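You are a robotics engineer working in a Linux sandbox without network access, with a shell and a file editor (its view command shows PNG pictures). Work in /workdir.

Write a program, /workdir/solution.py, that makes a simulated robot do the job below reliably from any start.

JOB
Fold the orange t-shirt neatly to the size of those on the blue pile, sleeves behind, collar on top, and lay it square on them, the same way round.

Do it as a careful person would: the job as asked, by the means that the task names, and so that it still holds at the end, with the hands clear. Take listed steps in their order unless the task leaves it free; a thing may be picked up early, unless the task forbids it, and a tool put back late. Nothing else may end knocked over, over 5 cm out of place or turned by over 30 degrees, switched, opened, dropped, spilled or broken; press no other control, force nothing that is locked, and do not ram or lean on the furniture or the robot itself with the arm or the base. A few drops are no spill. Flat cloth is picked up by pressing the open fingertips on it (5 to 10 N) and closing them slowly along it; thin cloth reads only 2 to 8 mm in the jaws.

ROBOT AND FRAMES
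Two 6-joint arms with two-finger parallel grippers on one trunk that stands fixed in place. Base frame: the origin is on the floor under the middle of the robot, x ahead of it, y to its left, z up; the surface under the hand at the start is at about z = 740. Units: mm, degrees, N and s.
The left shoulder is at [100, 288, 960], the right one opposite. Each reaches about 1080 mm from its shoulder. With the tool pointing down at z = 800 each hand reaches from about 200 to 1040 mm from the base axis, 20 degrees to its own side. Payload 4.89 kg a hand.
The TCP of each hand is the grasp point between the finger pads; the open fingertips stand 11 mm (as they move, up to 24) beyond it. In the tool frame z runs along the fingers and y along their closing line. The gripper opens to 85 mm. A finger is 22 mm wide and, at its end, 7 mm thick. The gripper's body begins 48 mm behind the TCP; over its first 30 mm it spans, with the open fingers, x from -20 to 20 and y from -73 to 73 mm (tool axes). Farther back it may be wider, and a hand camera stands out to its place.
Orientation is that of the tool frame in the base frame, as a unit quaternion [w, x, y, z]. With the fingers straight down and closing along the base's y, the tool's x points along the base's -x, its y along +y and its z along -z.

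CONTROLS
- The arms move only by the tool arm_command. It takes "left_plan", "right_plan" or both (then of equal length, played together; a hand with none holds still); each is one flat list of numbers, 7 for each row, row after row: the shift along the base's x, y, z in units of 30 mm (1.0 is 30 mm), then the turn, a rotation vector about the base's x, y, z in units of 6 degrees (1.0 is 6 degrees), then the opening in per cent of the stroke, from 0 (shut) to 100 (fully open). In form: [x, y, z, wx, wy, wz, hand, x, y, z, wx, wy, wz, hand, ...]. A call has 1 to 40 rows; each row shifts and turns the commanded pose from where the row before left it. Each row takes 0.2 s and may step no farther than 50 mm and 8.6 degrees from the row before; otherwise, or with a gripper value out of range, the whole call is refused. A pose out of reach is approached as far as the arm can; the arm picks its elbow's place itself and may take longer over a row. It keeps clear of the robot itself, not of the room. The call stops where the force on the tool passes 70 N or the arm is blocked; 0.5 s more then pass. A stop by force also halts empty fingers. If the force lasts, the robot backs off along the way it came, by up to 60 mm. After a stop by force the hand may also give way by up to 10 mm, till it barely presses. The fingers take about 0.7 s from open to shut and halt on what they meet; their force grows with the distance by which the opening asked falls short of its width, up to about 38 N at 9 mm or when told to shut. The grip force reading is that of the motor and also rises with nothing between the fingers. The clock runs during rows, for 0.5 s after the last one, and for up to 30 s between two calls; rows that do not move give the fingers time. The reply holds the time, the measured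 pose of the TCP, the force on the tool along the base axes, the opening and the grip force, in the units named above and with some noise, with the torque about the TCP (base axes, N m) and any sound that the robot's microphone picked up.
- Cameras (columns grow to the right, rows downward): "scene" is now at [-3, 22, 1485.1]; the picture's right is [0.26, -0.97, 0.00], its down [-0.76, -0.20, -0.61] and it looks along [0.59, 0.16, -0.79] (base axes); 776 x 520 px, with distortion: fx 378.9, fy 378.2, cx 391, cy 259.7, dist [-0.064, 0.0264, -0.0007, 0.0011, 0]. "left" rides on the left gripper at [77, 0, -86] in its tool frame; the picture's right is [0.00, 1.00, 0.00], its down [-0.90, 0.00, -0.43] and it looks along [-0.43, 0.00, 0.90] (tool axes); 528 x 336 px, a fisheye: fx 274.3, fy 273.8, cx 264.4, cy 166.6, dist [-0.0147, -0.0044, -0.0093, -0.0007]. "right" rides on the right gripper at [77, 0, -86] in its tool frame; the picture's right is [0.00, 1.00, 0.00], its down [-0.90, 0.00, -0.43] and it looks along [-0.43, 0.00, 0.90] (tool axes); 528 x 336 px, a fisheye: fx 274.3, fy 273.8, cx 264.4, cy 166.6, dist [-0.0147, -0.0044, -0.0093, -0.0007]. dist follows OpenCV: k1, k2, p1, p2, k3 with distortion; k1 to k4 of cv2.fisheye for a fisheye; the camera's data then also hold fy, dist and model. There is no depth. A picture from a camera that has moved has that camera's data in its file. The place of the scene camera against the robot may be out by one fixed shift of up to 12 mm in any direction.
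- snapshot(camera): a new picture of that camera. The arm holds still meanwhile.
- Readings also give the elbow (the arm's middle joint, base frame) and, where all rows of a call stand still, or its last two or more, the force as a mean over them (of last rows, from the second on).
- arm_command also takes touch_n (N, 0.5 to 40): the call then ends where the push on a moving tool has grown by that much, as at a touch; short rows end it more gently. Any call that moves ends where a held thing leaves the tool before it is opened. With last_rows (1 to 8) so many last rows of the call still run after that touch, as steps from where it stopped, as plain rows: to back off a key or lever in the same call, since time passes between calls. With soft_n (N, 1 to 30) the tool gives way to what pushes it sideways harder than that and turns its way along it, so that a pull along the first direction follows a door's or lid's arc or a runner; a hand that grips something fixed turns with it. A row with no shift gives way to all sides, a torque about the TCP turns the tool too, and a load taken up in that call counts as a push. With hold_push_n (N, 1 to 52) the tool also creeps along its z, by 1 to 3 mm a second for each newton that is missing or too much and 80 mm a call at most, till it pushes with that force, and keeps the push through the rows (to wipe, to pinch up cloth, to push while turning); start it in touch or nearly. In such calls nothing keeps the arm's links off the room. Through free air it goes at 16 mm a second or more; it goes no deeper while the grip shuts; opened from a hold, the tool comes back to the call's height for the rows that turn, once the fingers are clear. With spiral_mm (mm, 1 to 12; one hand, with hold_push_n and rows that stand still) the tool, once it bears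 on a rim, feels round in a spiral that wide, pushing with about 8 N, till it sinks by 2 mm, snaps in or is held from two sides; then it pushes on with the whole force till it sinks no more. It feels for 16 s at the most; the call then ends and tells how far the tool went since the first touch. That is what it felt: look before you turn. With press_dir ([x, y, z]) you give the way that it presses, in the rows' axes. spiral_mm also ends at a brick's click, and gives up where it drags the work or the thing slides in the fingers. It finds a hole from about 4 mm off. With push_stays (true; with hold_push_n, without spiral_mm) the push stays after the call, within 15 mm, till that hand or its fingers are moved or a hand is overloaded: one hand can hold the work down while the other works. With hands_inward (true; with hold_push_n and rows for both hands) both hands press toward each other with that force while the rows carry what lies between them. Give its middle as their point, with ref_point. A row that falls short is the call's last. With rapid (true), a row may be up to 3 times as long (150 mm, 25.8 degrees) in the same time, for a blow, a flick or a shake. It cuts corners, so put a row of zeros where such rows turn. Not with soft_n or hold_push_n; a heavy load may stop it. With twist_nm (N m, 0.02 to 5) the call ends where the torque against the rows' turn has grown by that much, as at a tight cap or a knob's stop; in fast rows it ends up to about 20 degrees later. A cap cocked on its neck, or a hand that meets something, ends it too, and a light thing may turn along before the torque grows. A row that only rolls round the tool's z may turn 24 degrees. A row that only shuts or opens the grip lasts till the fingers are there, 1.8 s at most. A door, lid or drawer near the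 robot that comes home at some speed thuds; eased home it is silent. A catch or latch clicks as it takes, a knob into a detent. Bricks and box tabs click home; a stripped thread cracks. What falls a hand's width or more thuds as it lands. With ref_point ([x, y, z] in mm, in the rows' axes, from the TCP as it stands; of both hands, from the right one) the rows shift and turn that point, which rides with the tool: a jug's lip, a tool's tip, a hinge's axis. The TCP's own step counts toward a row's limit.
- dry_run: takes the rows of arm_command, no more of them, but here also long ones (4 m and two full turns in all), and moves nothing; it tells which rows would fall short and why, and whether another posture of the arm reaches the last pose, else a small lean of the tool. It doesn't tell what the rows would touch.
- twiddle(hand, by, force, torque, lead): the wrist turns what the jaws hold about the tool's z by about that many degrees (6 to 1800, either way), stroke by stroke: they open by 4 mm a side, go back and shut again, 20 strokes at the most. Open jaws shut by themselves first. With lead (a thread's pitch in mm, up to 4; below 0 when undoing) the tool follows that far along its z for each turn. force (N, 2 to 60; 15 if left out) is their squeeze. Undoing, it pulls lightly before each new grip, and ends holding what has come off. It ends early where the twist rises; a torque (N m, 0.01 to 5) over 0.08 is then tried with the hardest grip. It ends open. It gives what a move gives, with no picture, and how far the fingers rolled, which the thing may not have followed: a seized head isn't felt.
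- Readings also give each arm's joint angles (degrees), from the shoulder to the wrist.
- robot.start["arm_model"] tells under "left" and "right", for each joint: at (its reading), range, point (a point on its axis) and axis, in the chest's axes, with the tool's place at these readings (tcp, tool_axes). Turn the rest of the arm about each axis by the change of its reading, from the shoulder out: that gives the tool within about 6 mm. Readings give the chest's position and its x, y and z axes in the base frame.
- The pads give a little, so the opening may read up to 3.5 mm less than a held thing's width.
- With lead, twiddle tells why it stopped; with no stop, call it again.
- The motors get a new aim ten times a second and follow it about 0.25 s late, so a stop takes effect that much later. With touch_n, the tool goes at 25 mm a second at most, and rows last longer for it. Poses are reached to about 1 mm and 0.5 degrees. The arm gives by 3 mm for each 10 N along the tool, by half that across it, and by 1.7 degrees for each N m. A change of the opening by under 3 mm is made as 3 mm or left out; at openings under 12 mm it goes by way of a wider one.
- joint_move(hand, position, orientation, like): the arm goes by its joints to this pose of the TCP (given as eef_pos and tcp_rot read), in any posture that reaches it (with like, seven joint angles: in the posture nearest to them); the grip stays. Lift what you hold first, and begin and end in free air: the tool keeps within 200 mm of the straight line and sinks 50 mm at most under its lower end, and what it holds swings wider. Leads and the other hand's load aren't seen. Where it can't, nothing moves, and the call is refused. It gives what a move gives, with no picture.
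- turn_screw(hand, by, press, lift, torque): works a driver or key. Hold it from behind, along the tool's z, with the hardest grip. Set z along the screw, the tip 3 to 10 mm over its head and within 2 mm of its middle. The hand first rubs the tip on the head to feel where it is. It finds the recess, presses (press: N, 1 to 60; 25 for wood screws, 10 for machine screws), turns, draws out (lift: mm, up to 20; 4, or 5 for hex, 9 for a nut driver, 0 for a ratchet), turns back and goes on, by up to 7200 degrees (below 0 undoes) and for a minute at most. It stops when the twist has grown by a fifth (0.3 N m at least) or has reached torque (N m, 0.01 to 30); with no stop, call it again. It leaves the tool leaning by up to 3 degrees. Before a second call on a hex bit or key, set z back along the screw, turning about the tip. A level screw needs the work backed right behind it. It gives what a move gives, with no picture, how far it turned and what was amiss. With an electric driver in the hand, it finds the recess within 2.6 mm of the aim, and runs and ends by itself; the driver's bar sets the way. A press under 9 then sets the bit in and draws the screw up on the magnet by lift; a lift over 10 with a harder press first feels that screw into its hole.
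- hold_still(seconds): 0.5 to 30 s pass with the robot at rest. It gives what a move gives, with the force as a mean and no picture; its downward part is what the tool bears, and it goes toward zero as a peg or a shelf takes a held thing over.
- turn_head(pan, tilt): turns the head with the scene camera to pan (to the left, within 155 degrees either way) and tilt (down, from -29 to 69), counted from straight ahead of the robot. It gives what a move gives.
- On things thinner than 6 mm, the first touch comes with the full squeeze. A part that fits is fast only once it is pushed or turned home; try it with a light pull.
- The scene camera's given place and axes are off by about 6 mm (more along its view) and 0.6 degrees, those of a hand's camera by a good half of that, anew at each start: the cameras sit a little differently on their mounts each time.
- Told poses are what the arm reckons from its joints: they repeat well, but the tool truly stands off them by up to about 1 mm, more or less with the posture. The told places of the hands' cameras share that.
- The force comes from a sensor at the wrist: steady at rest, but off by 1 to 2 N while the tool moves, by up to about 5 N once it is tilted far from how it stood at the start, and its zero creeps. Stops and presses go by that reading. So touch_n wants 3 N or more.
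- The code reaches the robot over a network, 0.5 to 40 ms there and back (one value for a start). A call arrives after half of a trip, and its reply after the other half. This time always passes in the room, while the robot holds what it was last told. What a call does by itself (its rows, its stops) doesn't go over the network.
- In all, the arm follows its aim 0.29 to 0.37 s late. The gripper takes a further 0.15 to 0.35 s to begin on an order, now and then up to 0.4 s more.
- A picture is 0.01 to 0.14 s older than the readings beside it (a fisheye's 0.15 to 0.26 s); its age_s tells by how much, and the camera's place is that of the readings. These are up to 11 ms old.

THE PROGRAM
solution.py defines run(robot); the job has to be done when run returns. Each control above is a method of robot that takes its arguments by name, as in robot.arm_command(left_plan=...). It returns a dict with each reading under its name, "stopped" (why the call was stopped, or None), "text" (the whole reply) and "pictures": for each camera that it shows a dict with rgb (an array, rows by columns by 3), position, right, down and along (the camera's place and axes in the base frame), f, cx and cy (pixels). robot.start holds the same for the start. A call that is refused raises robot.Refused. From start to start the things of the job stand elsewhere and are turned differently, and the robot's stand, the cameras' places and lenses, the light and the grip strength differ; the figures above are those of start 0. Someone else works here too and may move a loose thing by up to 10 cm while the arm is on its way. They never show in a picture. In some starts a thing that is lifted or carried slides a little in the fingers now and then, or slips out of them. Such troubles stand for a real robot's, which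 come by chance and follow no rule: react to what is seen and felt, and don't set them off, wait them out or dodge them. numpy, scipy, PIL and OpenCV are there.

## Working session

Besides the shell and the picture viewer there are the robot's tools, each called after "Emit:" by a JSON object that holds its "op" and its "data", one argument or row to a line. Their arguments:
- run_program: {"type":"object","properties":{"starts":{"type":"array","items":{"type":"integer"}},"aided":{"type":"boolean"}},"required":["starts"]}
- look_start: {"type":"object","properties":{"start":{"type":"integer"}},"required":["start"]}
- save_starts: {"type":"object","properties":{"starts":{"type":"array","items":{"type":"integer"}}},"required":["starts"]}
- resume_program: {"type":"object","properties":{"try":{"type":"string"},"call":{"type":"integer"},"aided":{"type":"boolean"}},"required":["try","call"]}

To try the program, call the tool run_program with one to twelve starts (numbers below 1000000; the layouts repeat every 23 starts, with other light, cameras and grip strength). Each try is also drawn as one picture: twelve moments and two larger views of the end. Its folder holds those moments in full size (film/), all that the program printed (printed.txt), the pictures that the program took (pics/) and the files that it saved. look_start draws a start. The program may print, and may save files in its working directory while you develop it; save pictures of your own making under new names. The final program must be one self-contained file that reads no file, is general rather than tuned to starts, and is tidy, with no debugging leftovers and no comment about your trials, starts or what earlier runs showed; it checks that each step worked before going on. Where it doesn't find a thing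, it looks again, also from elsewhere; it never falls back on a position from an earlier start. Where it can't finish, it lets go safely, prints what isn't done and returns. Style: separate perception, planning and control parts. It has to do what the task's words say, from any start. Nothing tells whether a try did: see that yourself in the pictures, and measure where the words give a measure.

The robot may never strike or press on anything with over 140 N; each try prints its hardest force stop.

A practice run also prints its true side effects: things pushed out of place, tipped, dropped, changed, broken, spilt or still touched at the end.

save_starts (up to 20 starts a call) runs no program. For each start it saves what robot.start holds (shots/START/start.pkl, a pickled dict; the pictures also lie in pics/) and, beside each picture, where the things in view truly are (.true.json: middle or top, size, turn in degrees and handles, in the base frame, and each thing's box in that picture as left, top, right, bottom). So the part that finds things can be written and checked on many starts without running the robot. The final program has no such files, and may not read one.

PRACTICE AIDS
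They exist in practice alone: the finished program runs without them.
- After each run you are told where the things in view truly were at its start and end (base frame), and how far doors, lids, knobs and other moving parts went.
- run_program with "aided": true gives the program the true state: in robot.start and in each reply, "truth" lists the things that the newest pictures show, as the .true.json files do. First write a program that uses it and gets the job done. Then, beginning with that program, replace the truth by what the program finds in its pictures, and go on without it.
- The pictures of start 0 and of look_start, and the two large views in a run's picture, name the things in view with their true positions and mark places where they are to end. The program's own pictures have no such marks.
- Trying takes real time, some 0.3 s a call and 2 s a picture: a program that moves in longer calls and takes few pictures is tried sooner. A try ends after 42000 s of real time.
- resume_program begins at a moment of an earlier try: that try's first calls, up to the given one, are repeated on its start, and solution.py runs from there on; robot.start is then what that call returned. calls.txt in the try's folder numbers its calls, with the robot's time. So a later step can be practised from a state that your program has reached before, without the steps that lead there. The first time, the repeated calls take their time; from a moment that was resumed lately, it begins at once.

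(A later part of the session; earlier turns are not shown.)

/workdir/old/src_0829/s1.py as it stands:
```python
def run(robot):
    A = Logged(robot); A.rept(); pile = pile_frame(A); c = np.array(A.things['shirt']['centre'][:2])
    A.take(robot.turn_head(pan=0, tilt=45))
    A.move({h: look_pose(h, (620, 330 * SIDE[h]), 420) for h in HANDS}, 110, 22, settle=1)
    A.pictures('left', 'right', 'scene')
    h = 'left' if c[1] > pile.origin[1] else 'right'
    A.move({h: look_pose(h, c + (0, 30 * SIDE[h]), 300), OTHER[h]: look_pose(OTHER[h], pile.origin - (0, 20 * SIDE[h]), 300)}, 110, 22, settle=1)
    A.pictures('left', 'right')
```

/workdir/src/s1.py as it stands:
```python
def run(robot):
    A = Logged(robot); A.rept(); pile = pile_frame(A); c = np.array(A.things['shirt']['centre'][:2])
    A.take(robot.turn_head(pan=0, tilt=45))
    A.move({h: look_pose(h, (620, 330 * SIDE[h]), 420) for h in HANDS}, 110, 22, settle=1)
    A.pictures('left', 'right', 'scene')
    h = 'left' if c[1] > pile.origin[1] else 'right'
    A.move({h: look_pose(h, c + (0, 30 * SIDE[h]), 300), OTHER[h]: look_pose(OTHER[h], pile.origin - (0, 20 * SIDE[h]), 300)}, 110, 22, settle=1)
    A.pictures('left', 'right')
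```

```bash
cd /workdir && cat f/e_act.py f/g_job.py
```

```text
# ---------------------------------------------------------------- Control

class Arms:
    """Moves both hands through poses, and takes pictures."""

    def __init__(self, robot):
        self.robot, self.reading = robot, robot.start
        self.opening = {hand: self.width(hand) if self.width(hand) > 15 else 0.0 for hand in HANDS}

    def width(self, hand):
        return self.reading[hand + "_gripper_width"]

    def force(self, hand):
        return np.array(self.reading[hand + "_wrist_force"], float)

    def holds(self, hand):
        return self.opening[hand] == 0 and self.width(hand) > 0.6

    def pose(self, hand):
        w, x, y, z = self.reading[hand + "_tcp_rot"]
        rotation = Rotation.from_quat([x, y, z, w])
        forward = rotation.apply([0, 0, 1])
        tip = np.array(self.reading[hand + "_eef_pos"], float) + TIP * forward
        lean = unit(forward[:2]) * np.degrees(np.arccos(np.clip(-forward[2], -1, 1)))
        yaw = -(tool_down(0, lean).inv() * rotation).as_rotvec(degrees=True)[2]
        middle = bearing(hand, tip)
        return Pose(tip, middle + wrap(yaw - middle), lean)

    def move(self, paths, step=48.0, settle=0):
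        """Takes the hands through lists of poses (None: stay), side by side, and tells whether they arrived."""
        paths = {hand: path if isinstance(path, list) else [path] for hand, path in paths.items()}
        now, rows = {hand: self.pose(hand) for hand in paths}, {hand: [] for hand in paths}
        for k in range(max(map(len, paths.values()))):
            goal = {hand: path[k] if k < len(path) and path[k] else now[hand] for hand, path in paths.items()}
            count = max(self._rows_needed(now[hand], goal[hand], step) for hand in paths)
            for hand in paths:
                if goal[hand].opening is not None:
                    self.opening[hand] = goal[hand].opening
                rows[hand] += self._rows(now[hand], goal[hand], count, self.opening[hand])
            now = goal
        for hand in paths:
            rows[hand] += [[0.0] * 6 + rows[hand][-1][6:]] * settle
        for first in range(0, max(map(len, rows.values())), 40):
            plans = {hand + "_plan": np.ravel(rows[hand][first:first + 40]).tolist() for hand in rows}
            self.reading = self.robot.arm_command(rapid=step > 48, **plans)
            if self.reading["stopped"]:
                break
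        return all(np.linalg.norm(self.pose(hand).tip - now[hand].tip) < 15 for hand in paths)

    @staticmethod
    def _rows_needed(a, b, step):
        tilt = np.linalg.norm(b.lean - a.lean)
        way = np.linalg.norm(b.tip - a.tip) + TIP * np.radians(tilt)
        turn = abs(b.yaw - a.yaw) * (1 + tilt / 400) + tilt
        return int(max(1, np.ceil(way / step), np.ceil(turn / (step / 5 if step > 48 else 8))))

    @staticmethod
    def _rows(a, b, count, opening):
        parts = np.linspace(0, 1, count + 1)
        turns = [tool_down(a.yaw + t * (b.yaw - a.yaw), a.lean + t * (b.lean - a.lean)) for t in parts]
        places = [a.tip + t * (b.tip - a.tip) - TIP * turn.apply([0, 0, 1]) for t, turn in zip(parts, turns)]
        return [[*((places[i + 1] - places[i]) / 30), *((turns[i + 1] * turns[i].inv()).as_rotvec(degrees=True) / 6),
                 min(100.0, opening / 0.85)] for i in range(count)]

    def turn_head(self, pan, tilt):
        self.reading = self.robot.turn_head(pan=pan, tilt=tilt)

    def pictures(self, *cameras):
        bodies = [rod for hand in HANDS for rod in Posture(hand, self.pose(hand)).rods(self.width(hand))]
        return [dict(self.robot.snapshot(camera=name)["pictures"][name], bodies=bodies) for name in cameras]

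    def look(self, places, height):
        """Pictures from the hands' cameras over the given places, the hands kept apart."""
        places = {hand: np.array(xy, float) for hand, xy in places.items()}
        if len(places) == 2:
            gap = max(270 - places["left"][1] + places["right"][1], 0)
            places = {hand: xy + (0, SIDE[hand] * gap / 2) for hand, xy in places.items()}
        self.move({hand: viewpoint(hand, xy, height) for hand, xy in places.items()}, 110, 1)
        return self.pictures(*places)


class Hands(Arms):
    """Pinches, carries and lets go of cloth."""

    def __init__(self, robot):
        super().__init__(robot)
        self.twist = dict.fromkeys(HANDS, 0.0)

    def reach(self, paths, step=48.0, settle=0):
        """A move that has to arrive, and with whatever the hands hold."""
        holding = [hand for hand in HANDS if self.holds(hand)]
        arrived = self.move(paths, step, settle)
        for hand in holding:
            if self.opening[hand] == 0 and not self.holds(hand):
                raise Setback("the cloth slipped out of the %s hand" % hand)
        if not arrived:
            raise Setback("a hand did not get where it should")

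    def pinch(self, grips, table, tries=3):
        """Aims each grip from just above it, presses the open fingertips on the cloth and closes them."""
        for deeper in range(tries):
            touch = {hand: grip.approach(hand) for hand, grip in grips.items()}
            self.reach({hand: pose.but((0, 0, 80)) for hand, pose in touch.items()}, 110, 1)
            for (hand, grip), picture in zip(grips.items(), self.pictures(*grips)):
                grip.aim(TopView([picture], around(grip.centre, 140), table, height=2 + grip.base + grip.thickness, cell=1.5))
                touch[hand] = within_reach(hand, touch[hand].but(tip=np.append(grip.centre, touch[hand].tip[2] - deeper)), 808)
                self.twist[hand] = touch[hand].yaw - angle(grip.outward)
            idle = {hand: self.force(hand)[2] for hand in grips}
            self.reach({hand: [pose.but((0, 0, z)) for z in (44, 32, 20, 8, 0)] for hand, pose in touch.items()})
            rise = {hand: np.clip(0.3 * (self.force(hand)[2] - idle[hand] - grip.press), -2.5 - 0.2 * grip.thickness, 8)
                    for hand, grip in grips.items()}
            self.move({hand: self.pose(hand).but((0, 0, rise[hand]), opening=0.0) for hand in grips})
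            if max(map(self.width, grips)) > 13:
                self.move({hand: self.pose(hand) for hand in grips})
            grips = {hand: grip for hand, grip in grips.items()
                     if not self.holds(hand) or (self.width(hand) < grip.least and deeper < tries - 1)}
            if not grips:
                return
            self.move({hand: [self.pose(hand).but(opening=30.0), self.pose(hand).but((0, 0, 60))] for hand in grips}, 60)
            for grip in grips.values():
                grip.deepen()
        raise Setback("the fingers did not get hold of the cloth")

    def release(self, ways, brush=0.0):
        """Opens the hands and takes them away and up; first, level, by brush, to stroke the cloth flat."""
        paths = {}
        for hand, way in ways.items():
            pose = self.pose(hand)
            steps = ((brush / 2, 0), (brush, 0)) if brush else ((8, 12),)
            paths[hand] = [pose.but(opening=24.0)] + [within_reach(hand, pose.but((*(way * along), up)))
                                                      for along, up in (*steps, (brush + 12, 45), (brush + 12, 110))]
        self.move(paths)

    def facing(self, hand, outward):
        """The yaw that turns the outer side of the held cloth that way."""
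        yaw = self.pose(hand).yaw
        return yaw + wrap(self.twist[hand] + angle(outward) - yaw)

    def yaws(self, frame):
        return {hand: self.facing(hand, frame.side(hand) * frame.axes[1]) for hand in HANDS}

    def span(self):
        return distance(self.pose("left").tip, self.pose("right").tip)

    def tension(self):
        """How hard the cloth draws the hands together, apart from the sensors' offset."""
        return (self.force("right") - self.force("left")) @ unit(self.pose("left").tip - self.pose("right").tip) / 2

    def tauten(self, poses):
        """Takes the hands apart through pairs of poses until the cloth between them is taut.

        Returns how many steps that took and by how much the tension grew.
        """
        slack = self.tension()
        for steps, both in enumerate(poses, 1):
            self.reach(both)
            if self.tension() > slack + 0.7:
                break
        return steps, self.tension() - slack

    def hang(self, frame, along, height, span, step):
        """Lifts the cloth to hang across a frame and spreads it by steps until it is just taut. Returns the yaws and the span."""
        yaws = self.yaws(frame)
        top = pair(frame, yaws, along, height, span)
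        now = {hand: self.pose(hand) for hand in HANDS}
        lifted = {hand: within_reach(hand, pose.but((*(0.3 * (top[hand].tip - pose.tip)[:2]), max(200 + TABLE_Z - pose.tip[2], 0))))
                  for hand, pose in now.items()}
        self.reach(together([lifted, top]), 80, 1)
        steps, tension = self.tauten([pair(frame, yaws, along, height, span + step * k) for k in range(1, 8)])
        return yaws, span + step * (steps - np.clip(0.4 * (tension - 1.5), 0, 1))

    def lay(self, frame, length, span):
        """Lets the cloth hang taut and draws it down onto the table. Returns where the hands end."""
        yaws, span = self.hang(frame, -length - 50, length + 50, span, 25)
        way = ((-length - 35, length - 5), (-0.45 * length, 0.33 * length), (-50, 28), (0, 14))
        self.reach(together([pair(frame, yaws, along, height, span) for along, height in way]))
        return {hand: self.pose(hand).tip[:2] for hand in HANDS}


# ---------------------------------------------------------------- The job

class Job:
    """The steps of the job. Each checks its result and raises Setback if the shirt has to be taken up anew."""

    def __init__(self, robot):
        self.hands = Hands(robot)
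        self.table = self.pile = self.layout = None
        self.home = None  # where the pile stood before it was slid
        self.hint = None  # near which place the shirt is best taken up
        self.tangles = 0

    def attempt(self):
        if self.layout is None or not self.hands.holds(self.layout.lead):
            self.take_corner()
        self.take_opposite_corner()
        self.take_sleeves()
        self.take_hem()
        shirt, grips = self.take_cuffs(self.fold_in_half())
        self.fold_sides(shirt, grips)
        self.stack(shirt)
        self.smooth()
        self.inspect()

    def view(self, pictures, height=2.0):
        """The shirt as the pictures show it. Notes it if they also show that the pile has been moved."""
        self.follow_pile(pictures)
        return TopView(pictures, self.table, self.table, orange, height)

    def follow_pile(self, pictures):
        if self.pile:
            self.place_pile(track_pile(pictures, self.pile))

    def place_pile(self, pile):
        self.pile, self.layout = pile, Layout(self.table, pile, self.layout and self.layout.lead)

    def survey(self):
        """Finds the table, the pile and the shirt, from further places if need be. Returns the last two."""
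        pictures = []
        for pan, x, y in ((0, 620, 330), (25, 850, 400), (-25, 500, 200)):
            self.hands.turn_head(pan, 45)
            pictures += self.hands.look({hand: (x, y * SIDE[hand]) for hand in HANDS}, 540) + self.hands.pictures("scene")
            self.table = self.table or find_table(pictures)
            if self.table:
                pile, shirt = find_pile(pictures, self.table), find_shirt(pictures, self.table)
                if shirt is not None and (pile is not None or self.pile):
                    self.follow_pile(pictures)
                    return pile, shirt
        raise Setback("the pile or the shirt is not to be seen")

    def measure_pile(self, near):
        """Looks at the pile from above, from other places too if need be."""
        hand = "left" if near[1] > (self.table[2] + self.table[3]) / 2 else "right"
        for shift, height in (((0, 0), 420), ((-50, 0), 340), ((40, 50 * SIDE[hand]), 500)):
            picture, = self.hands.look({hand: near + shift}, height)
            pile = measure_pile(picture, near, self.pile and self.pile.turn)
            if pile:
                return self.place_pile(pile)
        raise Setback("the pile is not seen clearly")

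    def take_corner(self):
        hands = self.hands
        pile, shirt = self.survey()
        if self.pile is None:
            self.measure_pile(pile)
        lead, other = self.layout.lead, self.layout.other
        if on_pile(self.pile, shirt, 40).mean() > 0.75:
            hands.move({lead: resting(lead), other: viewpoint(other, self.pile.origin, 420)}, 110)
            hands.pinch({other: TopGrip(self.pile)}, self.table)
            self.put_down(other)
            _, shirt = self.survey()
        target = shirt.mean(0) if self.hint is None else (shirt.mean(0) + self.hint) / 2
        hands.move({other: resting(other), lead: viewpoint(lead, target, 420)}, 110, 1)
        points = self.view(hands.pictures(lead), 6).blob(shirt.mean(0))
        hint, self.hint = self.hint, None
        if len(points) < 1000:
            raise Setback("the shirt is not seen clearly")
        hands.pinch({lead: choose_corner(points, lead, self.pile, hint)}, self.table)

    def lay_rope(self, hand, watch):
        """Lets the shirt hang from one hand and lays it down at full length; the other hand goes to watch."""
        hands, way = self.hands, self.layout.rope(hand)
        yaw = hands.facing(hand, way[-1][0] - way[0][0])
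        top, *down = [within_reach(hand, Pose(above(place, height), yaw)) for place, height in way]
        pose = hands.pose(hand)
        lifted = within_reach(hand, pose.but((0, 0, max(TABLE_Z + 250 - pose.tip[2], 0))))
        hands.reach({hand: [lifted, top], OTHER[hand]: [None, resting(OTHER[hand])]}, 80, 1)
        hands.reach({hand: down, OTHER[hand]: [None, None, watch]}, 48, 1)

    def put_down(self, hand):
        """Lays down the shirt that one hand holds and lets go. Its far end is then a corner to take it up by."""
        self.lay_rope(hand, None)
        self.hands.release({hand: np.array([0.0, SIDE[hand]])})
        self.hint = self.layout.rope(hand)[0][0] + (0, 60 * self.layout.free)

    def take_opposite_corner(self):
        lead, other = self.layout.lead, self.layout.other
        way = np.array([0.0, SIDE[other]])
        self.lay_rope(lead, viewpoint(other, self.layout.rope(lead)[0][0] - 60 * way, 450))
        points = self.view(self.hands.pictures(other), 4).blob()
        if len(points) < 1000:
            points = self.view(self.hands.look({other: self.layout.rope(lead)[0][0]}, 540) + self.hands.pictures("scene"), 4).blob()
        if len(points) < 1000:
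            raise Setback("the shirt's far end is not to be seen")
        grip = TipGrip.farthest(points, way)
        if on_pile(self.pile, grip.centre, 25):
            raise Setback("the shirt's far end lies at the pile")
        if distance(grip.centre, self.hands.pose(lead).tip) < 370:
            self.hands.release({lead: -way})
            self.hint = grip.centre
            raise Setback("the shirt hung doubled")
        self.hands.pinch({other: grip}, self.table)

    def take_sleeves(self):
        hands, lead, other, laid = self.hands, self.layout.lead, self.layout.other, self.layout.first_lay
        ends = hands.lay(laid, 320, min(hands.span() - 10, 490))
        hands.release({other: unit(laid.direction((1, laid.side(other))))})
        sleeves = find_sleeves(self.view(hands.look({other: laid.place((-190, 60 * laid.side(other)))}, 520)), laid, ends)
        if sleeves is None:
            self.tangles += 1
            if self.tangles % 2 == 0:
                hands.release({lead: unit(laid.direction((1, laid.side(lead))))})
                self.hint = ends[other]
            raise Setback("the shirt did not open out")
        if distance(sleeves[lead][0], ends[lead]) > 60:
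            hands.release({lead: unit(laid.direction((1, laid.side(lead))))})
        hands.pinch({hand: TipGrip(*sleeves[hand]) for hand in HANDS if not hands.holds(hand)}, self.table)

    def take_hem(self):
        hands, laid = self.hands, self.layout.second_lay
        ends = hands.lay(laid, 360, 425)
        hands.release({hand: unit(laid.direction((1, laid.side(hand)))) for hand in HANDS})
        self.hint = ends[self.layout.lead]
        shirt, match = find_skirt(self.view(hands.look(dict.fromkeys(HANDS, laid.place((-220, 0))), 500)), laid)
        if match < 0.45:
            raise Setback("the shirt's hem does not lie flat")
        self.hint = None
        hands.pinch({hand: EdgeGrip(shirt.place(mirror(HEM - (16, 0), shirt.side(hand))), shirt.side(hand) * shirt.axes[1], shirt.axes[0])
                     for hand in HANDS}, self.table)

    def fold_in_half(self):
        """Draws the shirt onto the table collar first and takes its hem back onto its shoulders. Returns the shirt's frame."""
        hands, place = self.hands, self.layout.folding_place()
        yaws, span = hands.hang(place, -DRAG, LENGTH + 40, 305, 10)
        way = ((20 - DRAG, LENGTH - 6), (200 - DRAG, 325), (375 - DRAG, 200), (325, 200), (255, 170))
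        watch = {hand: within_reach(hand, pose.but(yaw=pose.yaw - 62 * place.side(hand), lean=(-9, -8 * SIDE[hand])))
                 for hand, pose in pair(place, yaws, 200, 155, span).items()}
        hands.reach(together([pair(place, yaws, along, height, span) for along, height in way] + [watch]), 48, 1)
        view = self.view(hands.pictures(*HANDS))
        collar, match = find_collar(view, place.moved(15))
        shirt = Frame(collar.origin, angle(place.place((325, 0)) - collar.origin)) if match > 0.5 else place.moved(15)
        yaws, end = hands.yaws(shirt), 2 * FOLD - LENGTH + 30
        hands.reach(together([pair(shirt, yaws, along, height, span) for along, height in ((end + 90, 120), (end + 25, 55), (end, 14))]))
        hands.release({hand: unit(shirt.direction((-1, 2 * shirt.side(hand)))) for hand in HANDS})
        if match > 0.5 and shows_front(view, collar):
            self.hint = shirt.place(mirror(SLEEVE_TIP, shirt.side(self.layout.other)))
            raise Setback("the shirt lies face up")
        self.hint = shirt.place(mirror(SLEEVE_TIP, shirt.side(self.layout.lead)))
        if match <= 0.5:
            raise Setback("the shirt's collar does not lie flat")
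        return shirt

    def take_cuffs(self, shirt):
        """Pinches both sleeves. Returns the shirt's frame and the grips."""
        view = self.view(self.hands.look(dict.fromkeys(HANDS, shirt.place((130, 0))), 450))
        shirt, match = find_halved(view, shirt)
        cuffs = {hand: find_cuff(view, shirt, shirt.side(hand)) for hand in HANDS}
        if match < 0.35 or None in cuffs.values():
            raise Setback("the halved shirt does not lie flat")
        grips = {hand: EdgeGrip(*cuff) for hand, cuff in cuffs.items()}
        self.hands.pinch(grips, self.table)
        self.hint = None
        return shirt, grips

    def fold_sides(self, shirt, grips):
        """One hand holds its cuff while the other takes its side over the middle; then the first follows."""
        hands, lead, other = self.hands, self.layout.lead, self.layout.other
        for hand, height, slant in ((lead, 16, 0), (other, 25, 33)):
            arc, onward = side_fold(hand, hands.pose(hand), shirt, grips[hand], height, slant)
            hands.reach({hand: arc}, 60)
            hands.release({hand: onward}, 40)
            if hand == lead:
                hands.move({lead: viewpoint(lead, shirt.place((120, 430 * shirt.side(lead))), 420)}, 110)

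    def slide_pile(self, goal, axes):
        """Pushes the pile to a place, along one of its axes after the other, with the open fingers low on its side."""
        hands = self.hands
        for axis in np.repeat(axes, 2):
            by = self.pile.local(goal)[axis]
            hand, poses, done = push(self.pile, axis, by)
            if abs(done) < 15:
                continue
            start, way = poses[0], self.pile.axes[axis]
            hands.move({OTHER[hand]: resting(OTHER[hand]), hand: [None, within_reach(hand, start.but((0, 0, 160)))]}, 110)
            hands.reach({hand: [start.but((0, 0, 45)), start]}, 24)
            if not hands.move({hand: poses[1:]}, 18):
                done += (hands.pose(hand).tip - poses[-1].tip)[:2] @ way
            hands.move({hand: [within_reach(hand, hands.pose(hand).but((*(-np.sign(by) * away * way), up)))
                               for away, up in ((25, 6), (40, 160))]}, 60)
            self.place_pile(Frame(self.pile.origin + done * way, self.pile.turn))
        if distance(self.pile.origin, goal) > 30:
            raise Setback("the pile could not be slid")

    def stack(self, shirt):
        """Takes the package by its folded end and lays it over onto the pile, slid into reach if need be."""
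        hands, lead, other = self.hands, self.layout.lead, self.layout.other
        self.measure_pile(self.pile.origin)
        goal = stacking_place(self.table, self.pile, shirt).origin
        if distance(goal, self.pile.origin) > 15:
            self.home = self.home or self.pile
            self.slide_pile(goal, (0, 1))
            self.measure_pile(self.pile.origin)
        due = shirt.moved(PILE_SIZE[0] / 2)
        hands.move({other: viewpoint(other, self.pile.origin, 420), lead: viewpoint(lead, due.origin, 420)}, 110, 1)
        pictures = hands.pictures(lead, other)
        self.follow_pile(pictures)
        measures = measure_folded(pictures[0], due, self.table, 12)
        if measures is None:
            raise Setback("the folded shirt is not to be seen")
        package, (length, width), _ = measures
        if np.abs((length, width) - PILE_SIZE).max() > 30:
            raise Setback("the folded shirt measures %.0f by %.0f mm" % (length, width))
        fold = package.moved(length / 2)
        grips = {}
        for hand in HANDS:
            side = fold.side(hand)
            grips[hand] = EdgeGrip(fold.place((0, side * (width / 2 - 22))), fold.axes[0], side * fold.axes[1], 20, 29, 7,
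                                   outward=side * fold.axes[1], thickness=8, scoop=9, yaw=-90 * SIDE[hand], press=10, least=3.0)
        hands.pinch(grips, self.table)
        span, yaws, depths = hands.span(), hands.yaws(fold), {hand: grip.bite - 8 for hand, grip in grips.items()}
        lift = together([pair(fold, yaws, along, height, span + wider)
                         for along, height, wider in ((-15, 30, 3), (-80, 160, 10), (-190, length + 30, 16))])
        aim = landing(self.pile, shirt)
        over = stacking(aim, hands.yaws(aim), length, span + 18, depths)
        hands.reach({hand: lift[hand] + over[hand][:1] for hand in HANDS}, 70, 1)
        self.follow_pile(hands.pictures(*HANDS))
        aim = landing(self.pile, shirt)
        hands.reach(stacking(aim, hands.yaws(aim), length, span + 18, depths, 36), 40)
        hands.release(dict.fromkeys(HANDS, self.pile.axes[0]), 30)

    def smooth(self):
        """Pats the shirt flat on the pile."""
        hands, lead, other = self.hands, self.layout.lead, self.layout.other
        poses = pats(other, self.pile)
        hands.move({lead: resting(lead), other: [None, poses[0].but((0, 0, 100))]}, 110)
        for pose in poses:
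            hands.move({other: [pose.but((0, 0, 55)), pose.but((0, 0, 18)), pose]})
            hands.move({other: pose.but((0, 0, 55))}, 60)

    def inspect(self):
        """Measures the shirt against the pile under it."""
        measures = measure_folded(*self.hands.look({self.layout.other: self.pile.origin}, 460), self.pile, self.table, PILE_HEIGHT + 8)
        if measures is None:
            raise Setback("the shirt is not on the pile")
        middle, size, stray = measures
        off = (np.abs(self.pile.local(middle.origin)) + np.abs(size - PILE_SIZE) / 2).max()
        print("The shirt measures %.0f by %.0f mm and lies within %.0f mm of the pile's edges." % (*size, off))
        if max(*np.abs(size - PILE_SIZE), off) > 22 or stray > 16:
            raise Setback("the shirt does not lie square on the pile")

    def recover(self, keep=True):
        """After a setback, leaves the shirt in the lead hand if that still holds it and may keep it, else on the table."""
        hands = self.hands
        holder = self.layout and next((hand for hand in (self.layout.lead, self.layout.other) if hands.holds(hand)), None)
        free = {hand: unit(shoulder(hand)[:2] - hands.pose(hand).tip[:2]) for hand in HANDS
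                if hand != holder and (hands.opening[hand] == 0 or hands.pose(hand).tip[2] < TABLE_Z + 100)}
        if free:
            hands.release(free)
        if holder and not (keep and holder == self.layout.lead):
            try:
                self.put_down(holder)
            except Setback as setback:
                print("Setback: %s." % setback)
                hands.release({holder: np.array([0.0, SIDE[holder]])})

    def leave(self):
        """Pushes the pile back to where it stood, and takes the hands away."""
        try:
            if self.home:
                self.slide_pile(self.home.origin, (1, 0))
        except Setback as setback:
            print("Not done: the pile is not back in its place, as %s." % setback)
        self.hands.move({hand: resting(hand) for hand in HANDS}, 110)


def run(robot):
    job = Job(robot)
    for tries_left in reversed(range(ATTEMPTS)):
        try:
            job.attempt()
            break
        except (Setback, robot.Refused) as setback:
            print("Setback: %s." % setback)
            job.recover(keep=tries_left > 0)
    else:
        print("Not done: the shirt does not lie folded on the pile.")
    job.leave()
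```

```bash
cd /workdir && cat f/z_debug.py x/force.py; cat /tmp/t1.py; cat tools/surv.py; cat tools/show.py; cat /tmp/s1.py; ls runs | tail -40
```

```text
# ---- development only
import pickle, time, inspect
LIMIT = 2500
T0 = time.time(); DBG = open('debug.txt', 'w')
def dbg(*a): DBG.write(' '.join(map(str, a)) + '\n'); DBG.flush()
def fmt(x):
    if isinstance(x, Frame): return 'F(%.0f,%.0f,%.1f)' % (*x.origin, x.turn)
    if isinstance(x, np.ndarray): return str(x.round(1).tolist()).replace(' ', '') if x.size < 6 else 'pts%d@%s' % (len(x), fmt(x.mean(0)))
    if isinstance(x, (tuple, list)): return '(' + ','.join(map(fmt, x)) + ')'
    if isinstance(x, dict): return '{' + ','.join(k[0] + ':' + fmt(v) for k, v in x.items()) + '}'
    return '%.3g' % x if isinstance(x, float) else str(x)
def spy(name):
    f = globals()[name]
    def g(*a):
        r = f(*a); dbg('     ', name, fmt(r)); return r
    globals()[name] = g
for _n in 'find_table find_pile measure_pile find_sleeves find_skirt find_collar find_cuff find_halved measure_folded stacking_place seam_depth'.split(): spy(_n)
_track = track_pile
def track_pile(p, pile):
    r = _track(p, pile)
    if r is not pile: dbg('      PILE MOVED', fmt(pile), fmt(r)); print('PILE MOVED', fmt(pile), fmt(r))
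    return r
def spy_aim(C):
    f = C.aim
    def aim(s, v):
        c = s.centre.copy(); f(s, v); dbg('      aim', fmt(c), fmt(s.centre - c))
    C.aim = aim
spy_aim(TipGrip); spy_aim(EdgeGrip)
_fp = Layout.folding_place
def _fp2(s): r = _fp(s); dbg('      folding_place', fmt(r)); return r
Layout.folding_place = _fp2
class Proxy:
    def __init__(s, robot): s.r, s.start, s.Refused, s.log, s.n, s.last = robot, robot.start, robot.Refused, [], 0, None
    def truth(s, r):
        T = r.get('truth'); T = (T['things'] if isinstance(T, dict) else T) or []
        for t in T:
            if 'orange' in t['name']:
                o = str(np.array(t['own_corners']).astype(int).tolist()).replace(' ', '') + ' neck %s top %s' % (t['neck'], t['top_z'])
                if o != s.last: dbg('      truth', o); s.last = o
    def take(s, r):
        s.n += 1; s.log.append({k: v for k, v in r.items() if k != 'pictures'}); A = Arms.__new__(Arms); A.reading = r
        tag = '/'.join([f.function for f in inspect.stack()[2:6] if f.function not in ('move', 'reach', 'attempt', 'run', '_run', '<dictcomp>')][:2][::-1])
        def one(h):
            p = A.pose(h); return '| %s y%.0f l%.0f F%s w%s' % (p.tip.round().astype(int).tolist(), p.yaw, np.linalg.norm(p.lean), r[h + '_wrist_force'], r[h + '_gripper_width'])
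        dbg('#%d %s t%s W%.0f' % (s.n, tag, r['time_s'], time.time() - T0), (r['stopped'] or '')[:120], *[one(h).replace(', ', ',') for h in HANDS]); return r
    def arm_command(s, **k): return s.take(s.r.arm_command(**k))
    def turn_head(s, **k): return s.take(s.r.turn_head(**k))
    def snapshot(s, camera):
        r = s.r.snapshot(camera=camera); s.n += 1; s.log.append(dict(snap=camera, truth=r.get('truth'))); s.truth(r)
        pickle.dump(s.log, open('log.pkl', 'wb')); return r
class Cut(Exception): pass
_attempt, _inspect = Job.attempt, Job.inspect
def attempt(s):
    if time.time() - T0 > LIMIT: raise Cut
    _attempt(s)
def sideview(s):
    h, lead, free = s.hands, s.layout.lead, s.layout.free
    p = Pose(above(s.pile.origin + (0, 215 * free), 100), -90 * free, (0, -38 * free), 85.0)
    h.move({s.layout.other: resting(s.layout.other), lead: [None, within_reach(lead, p.but((0, 60 * free, 120))), within_reach(lead, p)]}, 110, 1); h.pictures(lead)
    h.move({lead: [within_reach(lead, p.but((0, 60 * free, 120))), resting(lead)]}, 110)
def inspect2(s):
    try: _inspect(s)
    finally: sideview(s)
Job.attempt, Job.inspect = attempt, inspect2
_run = run
def run(robot):
    p = Proxy(robot); _print = print
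    globals()['print'] = lambda *a: (_print('#%d' % p.n, *a), dbg('>>>', *a))
    try: _run(p)
    except Cut: print('cut')
    pickle.dump(p.log, open('log.pkl', 'wb'))


# ---- experiment: force a redo
LIMIT = 6000
MODE = {}
_front, _insp = shows_front, Job.inspect
def shows_front(view, shirt):
    r = _front(view, shirt)
    if MODE.pop('front', 0): dbg('      FORCED front'); return True
    return r
def inspect3(s):
    _insp(s)
    if MODE.pop('pile', 0): raise Setback('forced')
Job.inspect = inspect3
_mp = Job.measure_pile
def measure_pile2(s, near):
    first = s.pile is None; _mp(s, near)
    if first:
        for xy, mode in {(649, -326): 'front', (815, 337): 'front', (588, -324): 'pile', (719, 351): 'pile'}.items():
            if distance(xy, s.pile.origin) < 20: MODE[mode] = 1; dbg('      MODE', mode)
Job.measure_pile = measure_pile2
from s1 import *
import json
TT=json.load(open('/workdir/tools/tables.json'))
def all_surveys():
    out={}
    for d in sorted(glob.glob('/workdir/runs/0*')):
        run=os.path.basename(d)
        if not os.path.exists(d+'/debug.txt') or not os.path.exists(d+'/log.pkl'): continue
        if 'survey/look' not in ''.join(open(d+'/debug.txt').readlines()[:3]): continue
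        C=calls(run); ks=sorted(C)[:3]; out[run]=[C[k] for k in ks]
    for n,pics in surveys_(): out['013_start%d'%n]=pics
    return out
def surveys_():
    return []
if __name__=='__main__':
    S=all_surveys()
    for run,pics in S.items():
        n=int(run.split('start')[1]); print(run,TT[str(n%23)],np.round(find_table(pics)),[np.round(balanced(c['rgb'])[1],2).tolist() for c in pics])
import sys,glob,numpy as np,cv2,pickle
sys.path.insert(0,'/workdir/tools')
from rec import *
from montage import montage
def surveys(G):
    out={}
    for r in sorted(glob.glob('/workdir/runs/01[34]_start*')):
        n=int(r.split('start')[1])
        if n==113: continue
        out[n%23]=list(run_pics(G,r.split('/')[-1]).values())
    return dict(sorted(out.items()))
def mosaic(v):
    W=np.array([l[2] for l in v.layers]); C=np.array([l[0] for l in v.layers]); k=W.argmax(0)
    im=np.take_along_axis(C,k[None,...,None],0)[0]*(W.max(0)>0)[...,None]
    return im[...,::-1].astype(np.uint8).copy()
if __name__=='__main__':
    G=lib('p0_head','p1_see','p2_kin'); ims=[]
    for n,p in surveys(G).items():
        v=G['TopView'](p[:3],(100,1500,-1000,1000),judge=lambda c,w:(c[...,0]*0,c[...,0]*0+1),height=0,cell=5)
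        im=mosaic(v)[::-1,::-1].copy(); cv2.putText(im,str(n),(4,16),0,.6,(0,255,255)); ims.append(im)
    cv2.imwrite('/workdir/view/a.png',montage(ims,4))
def truth(p):
    sh=pl=None
    for c in p:
        T=c['truth']; T=T['things'] if isinstance(T,dict) else T
        for t in T or []:
            if 'orange' in t['name']: sh=t
            elif t['centre'][2]>765: pl=t
    return sh,pl
"""show.py run call... [-c cols] [-w width]: montage of a run's pictures; call numbers as in debug.txt (k-th call), or 'all'"""
import sys,glob,pickle; sys.path.insert(0,'/workdir/tools')
from ev import *
a=sys.argv[1:]; cols=int(a.pop(a.index('-c')+1)) if '-c' in a else 3; w=int(a.pop(a.index('-w')+1)) if '-w' in a else 528
a=[x for x in a if x[0]!='-']; ims=[]
for x in a:
    if '_' in x and 'start' in x:
        run=x; fs=sorted(glob.glob(f'/workdir/runs/{run}/pics/*.png'),key=lambda f:int(os.path.basename(f).split('_')[0]))
        log=pickle.load(open(f'/workdir/runs/{run}/log.pkl','rb')); 
        first=0 if 'time_s' in log[0] and open(f'/workdir/runs/{run}/solution.py').read().count('resume driver') else 1
        ks=[i+first for i,l in enumerate(log) if 'snap' in l]; table=dict(zip(ks,fs[len(fs)-len(ks):])); continue
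    for k in (ks if x=='all' else [k for k in ks if int(x.split(':')[0])<=k<=int(x.split(':')[-1])]):
        f=table[k]; im=cv2.imread(f); im=cv2.resize(im,(w,w*336//528),interpolation=cv2.INTER_CUBIC)
        cv2.putText(im,run+' #%d '%k+os.path.basename(f)[:-4],(4,14),0,.5,(255,0,0)); ims.append(im)
save(ims,cols)
import sys,re; sys.path.insert(0,'/workdir/tools')
from ev import *
G=final(); globals().update({k:v for k,v in G.items() if k[0]!='_'})
def calls(run):
    log=pickle.load(open(f'/workdir/runs/{run}/log.pkl','rb')); first=0 if 'time_s' in log[0] and open(f'/workdir/runs/{run}/solution.py').read().count('resume driver') else 1
    fs=sorted(glob.glob(f'/workdir/runs/{run}/pics/*.png'),key=lambda f:int(os.path.basename(f).split('_')[0]))
    ks=[i+first for i,l in enumerate(log) if 'snap' in l]; fs=fs[len(fs)-len(ks):]; out={}
    for k,f in zip(ks,fs):
        c=load(f); rd=next(l for l in log[k-first::-1] if 'snap' not in l); c['bodies']=bodies(G,rd); c['rd']=rd; out[k]=c
    return out
def found(run,name):
    last=0
    for l in open(f'/workdir/runs/{run}/debug.txt'):
        if l[0]=='#': last=int(l.split()[0][1:])
        m=re.match(r'\s+'+name+r' \(?F\(([-\d.]+),([-\d.]+),([-\d.]+)\)',l)
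        if m: yield last,Frame(tuple(map(float,m.groups()[:2])),float(m.group(3)))
def local_image(pics,f,box=(-60,320,-320,320),h=2):
    a,b=np.meshgrid(np.arange(box[0],box[1],1.),np.arange(box[2],box[3],1.),indexing='ij'); xy=f.place(np.stack([a,b],-1)); P=np.dstack([xy,np.full_like(a,740+h)])
    ims=[cv2.remap(np.ascontiguousarray(c['rgb'][...,::-1]),project(c,P)[0],None,cv2.INTER_CUBIC) for c in pics]
    if len(ims)==1: return ims[0]
    near=np.linalg.norm(P-pics[0]['position'],axis=-1)<np.linalg.norm(P-pics[1]['position'],axis=-1)
    return np.where(near[...,None],ims[0],ims[1])
if __name__=='__main__':
  ims=[]
  for run in sys.argv[1:]:
    C=calls(run)
    for k,f in found(run,'find_halved'):
        pics=[C[k+1],C[k+2]]; im=local_image(pics,f).copy()
        line=np.array([NECK,SLEEVE_TIP,SLEEVE_END,ARMPIT,(FOLD,173)]); line=np.vstack([line,mirror(line[::-1])])
        cv2.polylines(im,[(line[:,::-1]+(320,60)).astype(np.int32)],True,(0,255,0),1)
        v=TopView(pics,around(f.place((130,0)),400)); t=''
        for s in (-1,1):
            al=np.array([60,80,100,120,140,160,180]); o,c=v.edges(f.place(np.column_stack([al,np.full(7,220*s)])),np.tile(s*f.axes[1],(7,1)),60,10); t+=str((220+o).astype(int))
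        print(run,k,t)
        cv2.putText(im,run+' #%d'%k,(4,14),0,.5,(255,0,0)); ims.append(im)
  save(ims,3)
014_start107
014_start108
014_start109
014_start110
014_start111
014_start112
014_start113
014_start114
015_start5
016_start13
016_start8
017_start8
018_start13
019_start8
020_start8
021_start27
021_start30
022_start26
022_start34
023_start26
023_start30
024_start47
024_start50
025_start19
026_start65
026_start70
027_start43
027_start59
028_start33
028_start44
028_start46
028_start49
029_start37
029_start38
029_start39
029_start41
029_start45
029_start48
029_start52
029_start53
```

```bash
cd /workdir && cat tools/ev.py | head -60; cd /tmp && python3 t1.py; cd /workdir; python3 tools/show.py 029_start48 1:6 029_start52 1:6 026_start70 1:6 029_start38 1:6 -c 3
```

```text
import sys,glob,numpy as np,cv2,pickle,os
sys.path.insert(0,'/workdir/tools')
from rec import bodies,run_pics,draw,start_pics
from surv import surveys,truth,mosaic
from montage import montage
from geo import load
np.set_printoptions(precision=2,suppress=True,linewidth=200)
def final():
    G={}; exec(''.join(open(f).read() for f in sorted(glob.glob('/workdir/f/[a-y]_*.py'))),G)
    if 'Posture' not in G: exec(open('/workdir/src/p2_kin.py').read(),G)
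    return G
def save(ims,cols,name='a'): cv2.imwrite(f'/workdir/view/{name}.png',montage(ims,cols))
016_start13 [397, 1212, -742, 667] [ 398. 1212. -762.  648.] [[0.05000000074505806, 253.6199951171875], [0.05000000074505806, 250.08999633789062], [0.05999999865889549, 250.83999633789062]]
016_start8 [207, 997, -757, 647] [ 188.  992. -752.  652.] [[0.07000000029802322, 245.5800018310547], [0.09000000357627869, 246.1199951171875], [0.10000000149011612, 211.8300018310547]]
021_start27 [597, 1397, -752, 642] [ 598. 1452. -758.  668.] [[0.10999999940395355, 254.57000732421875], [0.10999999940395355, 247.38999938964844], [0.10000000149011612, 236.19000244140625]]
021_start30 [207, 1012, -667, 757] [ 198. 1002. -652.  752.] [[0.03999999910593033, 251.86000061035156], [0.05999999865889549, 253.33999633789062], [0.05000000074505806, 222.22000122070312]]
022_start26 [347, 1152, -507, 887] [ 342. 1172. -502.  908.] [[0.07000000029802322, 247.9600067138672], [0.07000000029802322, 242.80999755859375], [0.07999999821186066, 254.3000030517578]]
022_start34 [397, 1207, -752, 652] [ 402. 1232. -748.  648.] [[0.03999999910593033, 254.82000732421875], [0.03999999910593033, 252.33999633789062], [0.05000000074505806, 214.6199951171875]]
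023_start26 [347, 1152, -507, 887] [ 342. 1172. -502.  908.] [[0.07000000029802322, 246.66000366210938], [0.07000000029802322, 242.60000610351562], [0.07999999821186066, 254.3000030517578]]
023_start30 [207, 1012, -667, 757] [ 198. 1002. -652.  748.] [[0.03999999910593033, 251.7899932861328], [0.05999999865889549, 253.33999633789062], [0.05000000074505806, 222.08999633789062]]
024_start47 [447, 1247, -602, 797] [ 448. 1288. -608.  798.] [[0.11999999731779099, 250.1999969482422], [0.12999999523162842, 243.61000061035156], [0.09000000357627869, 220.9499969482422]]
024_start50 [597, 1397, -752, 642] [ 602. 1432. -768.  648.] [[0.05999999865889549, 254.22000122070312], [0.05999999865889549, 253.7899932861328], [0.07000000029802322, 254.4199981689453]]
026_start65 [652, 1452, -657, 747] [ 642. 1482. -662.  768.] [[0.09000000357627869, 252.66000366210938], [0.09000000357627869, 253.64999389648438], [0.07999999821186066, 236.89999389648438]]
026_start70 [447, 1247, -602, 797] [ 448. 1548. -698.  872.] [[0.07000000029802322, 243.63999938964844], [0.029999999329447746, 230.77000427246094], [0.15000000596046448, 229.3300018310547]]
027_start43 [257, 1047, -602, 807] [ 252. 1068. -598.  792.] [[0.11999999731779099, 252.6699981689453], [0.07999999821186066, 252.36000061035156], [0.07999999821186066, 236.8300018310547]]
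027_start59 [397, 1212, -742, 667] [ 392. 1208. -758.  658.] [[0.07000000029802322, 252.1699981689453], [0.07000000029802322, 253.6300048828125], [0.05000000074505806, 250.8300018310547]]
028_start33 [202, 992, -852, 567] [ 192.  998. -852.  548.] [[0.05000000074505806, 250.5399932861328], [0.029999999329447746, 254.02000427246094], [0.05999999865889549, 220.77999877929688]]
028_start44 [200, 1000, -700, 700] [ 252. 1058. -708.  708.] [[0.17000000178813934, 246.64999389648438], [0.09000000357627869, 254.6699981689453], [0.07999999821186066, 254.5]]
028_start46 [292, 1122, -557, 842] [ 292. 1122. -548.  852.] [[0.05000000074505806, 252.8699951171875], [0.029999999329447746, 246.88999938964844], [0.07000000029802322, 220.8300018310547]]
028_start49 [347, 1152, -507, 887] [ 348. 1158. -502.  898.] [[0.07999999821186066, 245.1999969482422], [0.07000000029802322, 232.50999450683594], [0.05999999865889549, 217.42999267578125]]
029_start37 [297, 1112, -747, 657] [ 298. 1092. -758.  648.] [[0.07999999821186066, 245.6699981689453], [0.07000000029802322, 238.5], [0.10000000149011612, 218.64999389648438]]
029_start38 [197, 997, -857, 552] [ 148.  998. -848.  548.] [[0.09000000357627869, 254.6300048828125], [0.07999999821186066, 252.05999755859375], [0.07000000029802322, 253.9199981689453]]
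029_start39 [247, 1057, -712, 702] [ 248. 1048. -708.  698.] [[0.10999999940395355, 252.7899932861328], [0.10000000149011612, 243.11000061035156], [0.10000000149011612, 214.19000244140625]]
029_start41 [200, 997, -652, 752] [ 198. 1008. -648.  752.] [[0.05999999865889549, 254.4499969482422], [0.05999999865889549, 254.5399932861328], [0.05000000074505806, 250.52999877929688]]
029_start45 [547, 1372, -607, 807] [ 552. 1338. -598.  802.] [[0.03999999910593033, 254.3300018310547], [0.05000000074505806, 253.69000244140625], [0.05999999865889549, 248.50999450683594]]
029_start48 [497, 1307, -757, 647] [ 498. 1548. -838.  998.] [[0.1599999964237213, 242.8300018310547], [0.05999999865889549, 226.91000366210938], [0.15000000596046448, 250.64999389648438]]
029_start52 [447, 1272, -797, 607] [ 148. 1548. -872.  802.] [[0.03999999910593033, 246.9600067138672], [0.17000000178813934, 243.7899932861328], [0.15000000596046448, 222.32000732421875]]
029_start53 [207, 1012, -667, 757] [ 198.  998. -648.  752.] [[0.10000000149011612, 244.1999969482422], [0.11999999731779099, 244.52000427246094], [0.10000000149011612, 217.25999450683594]]
```

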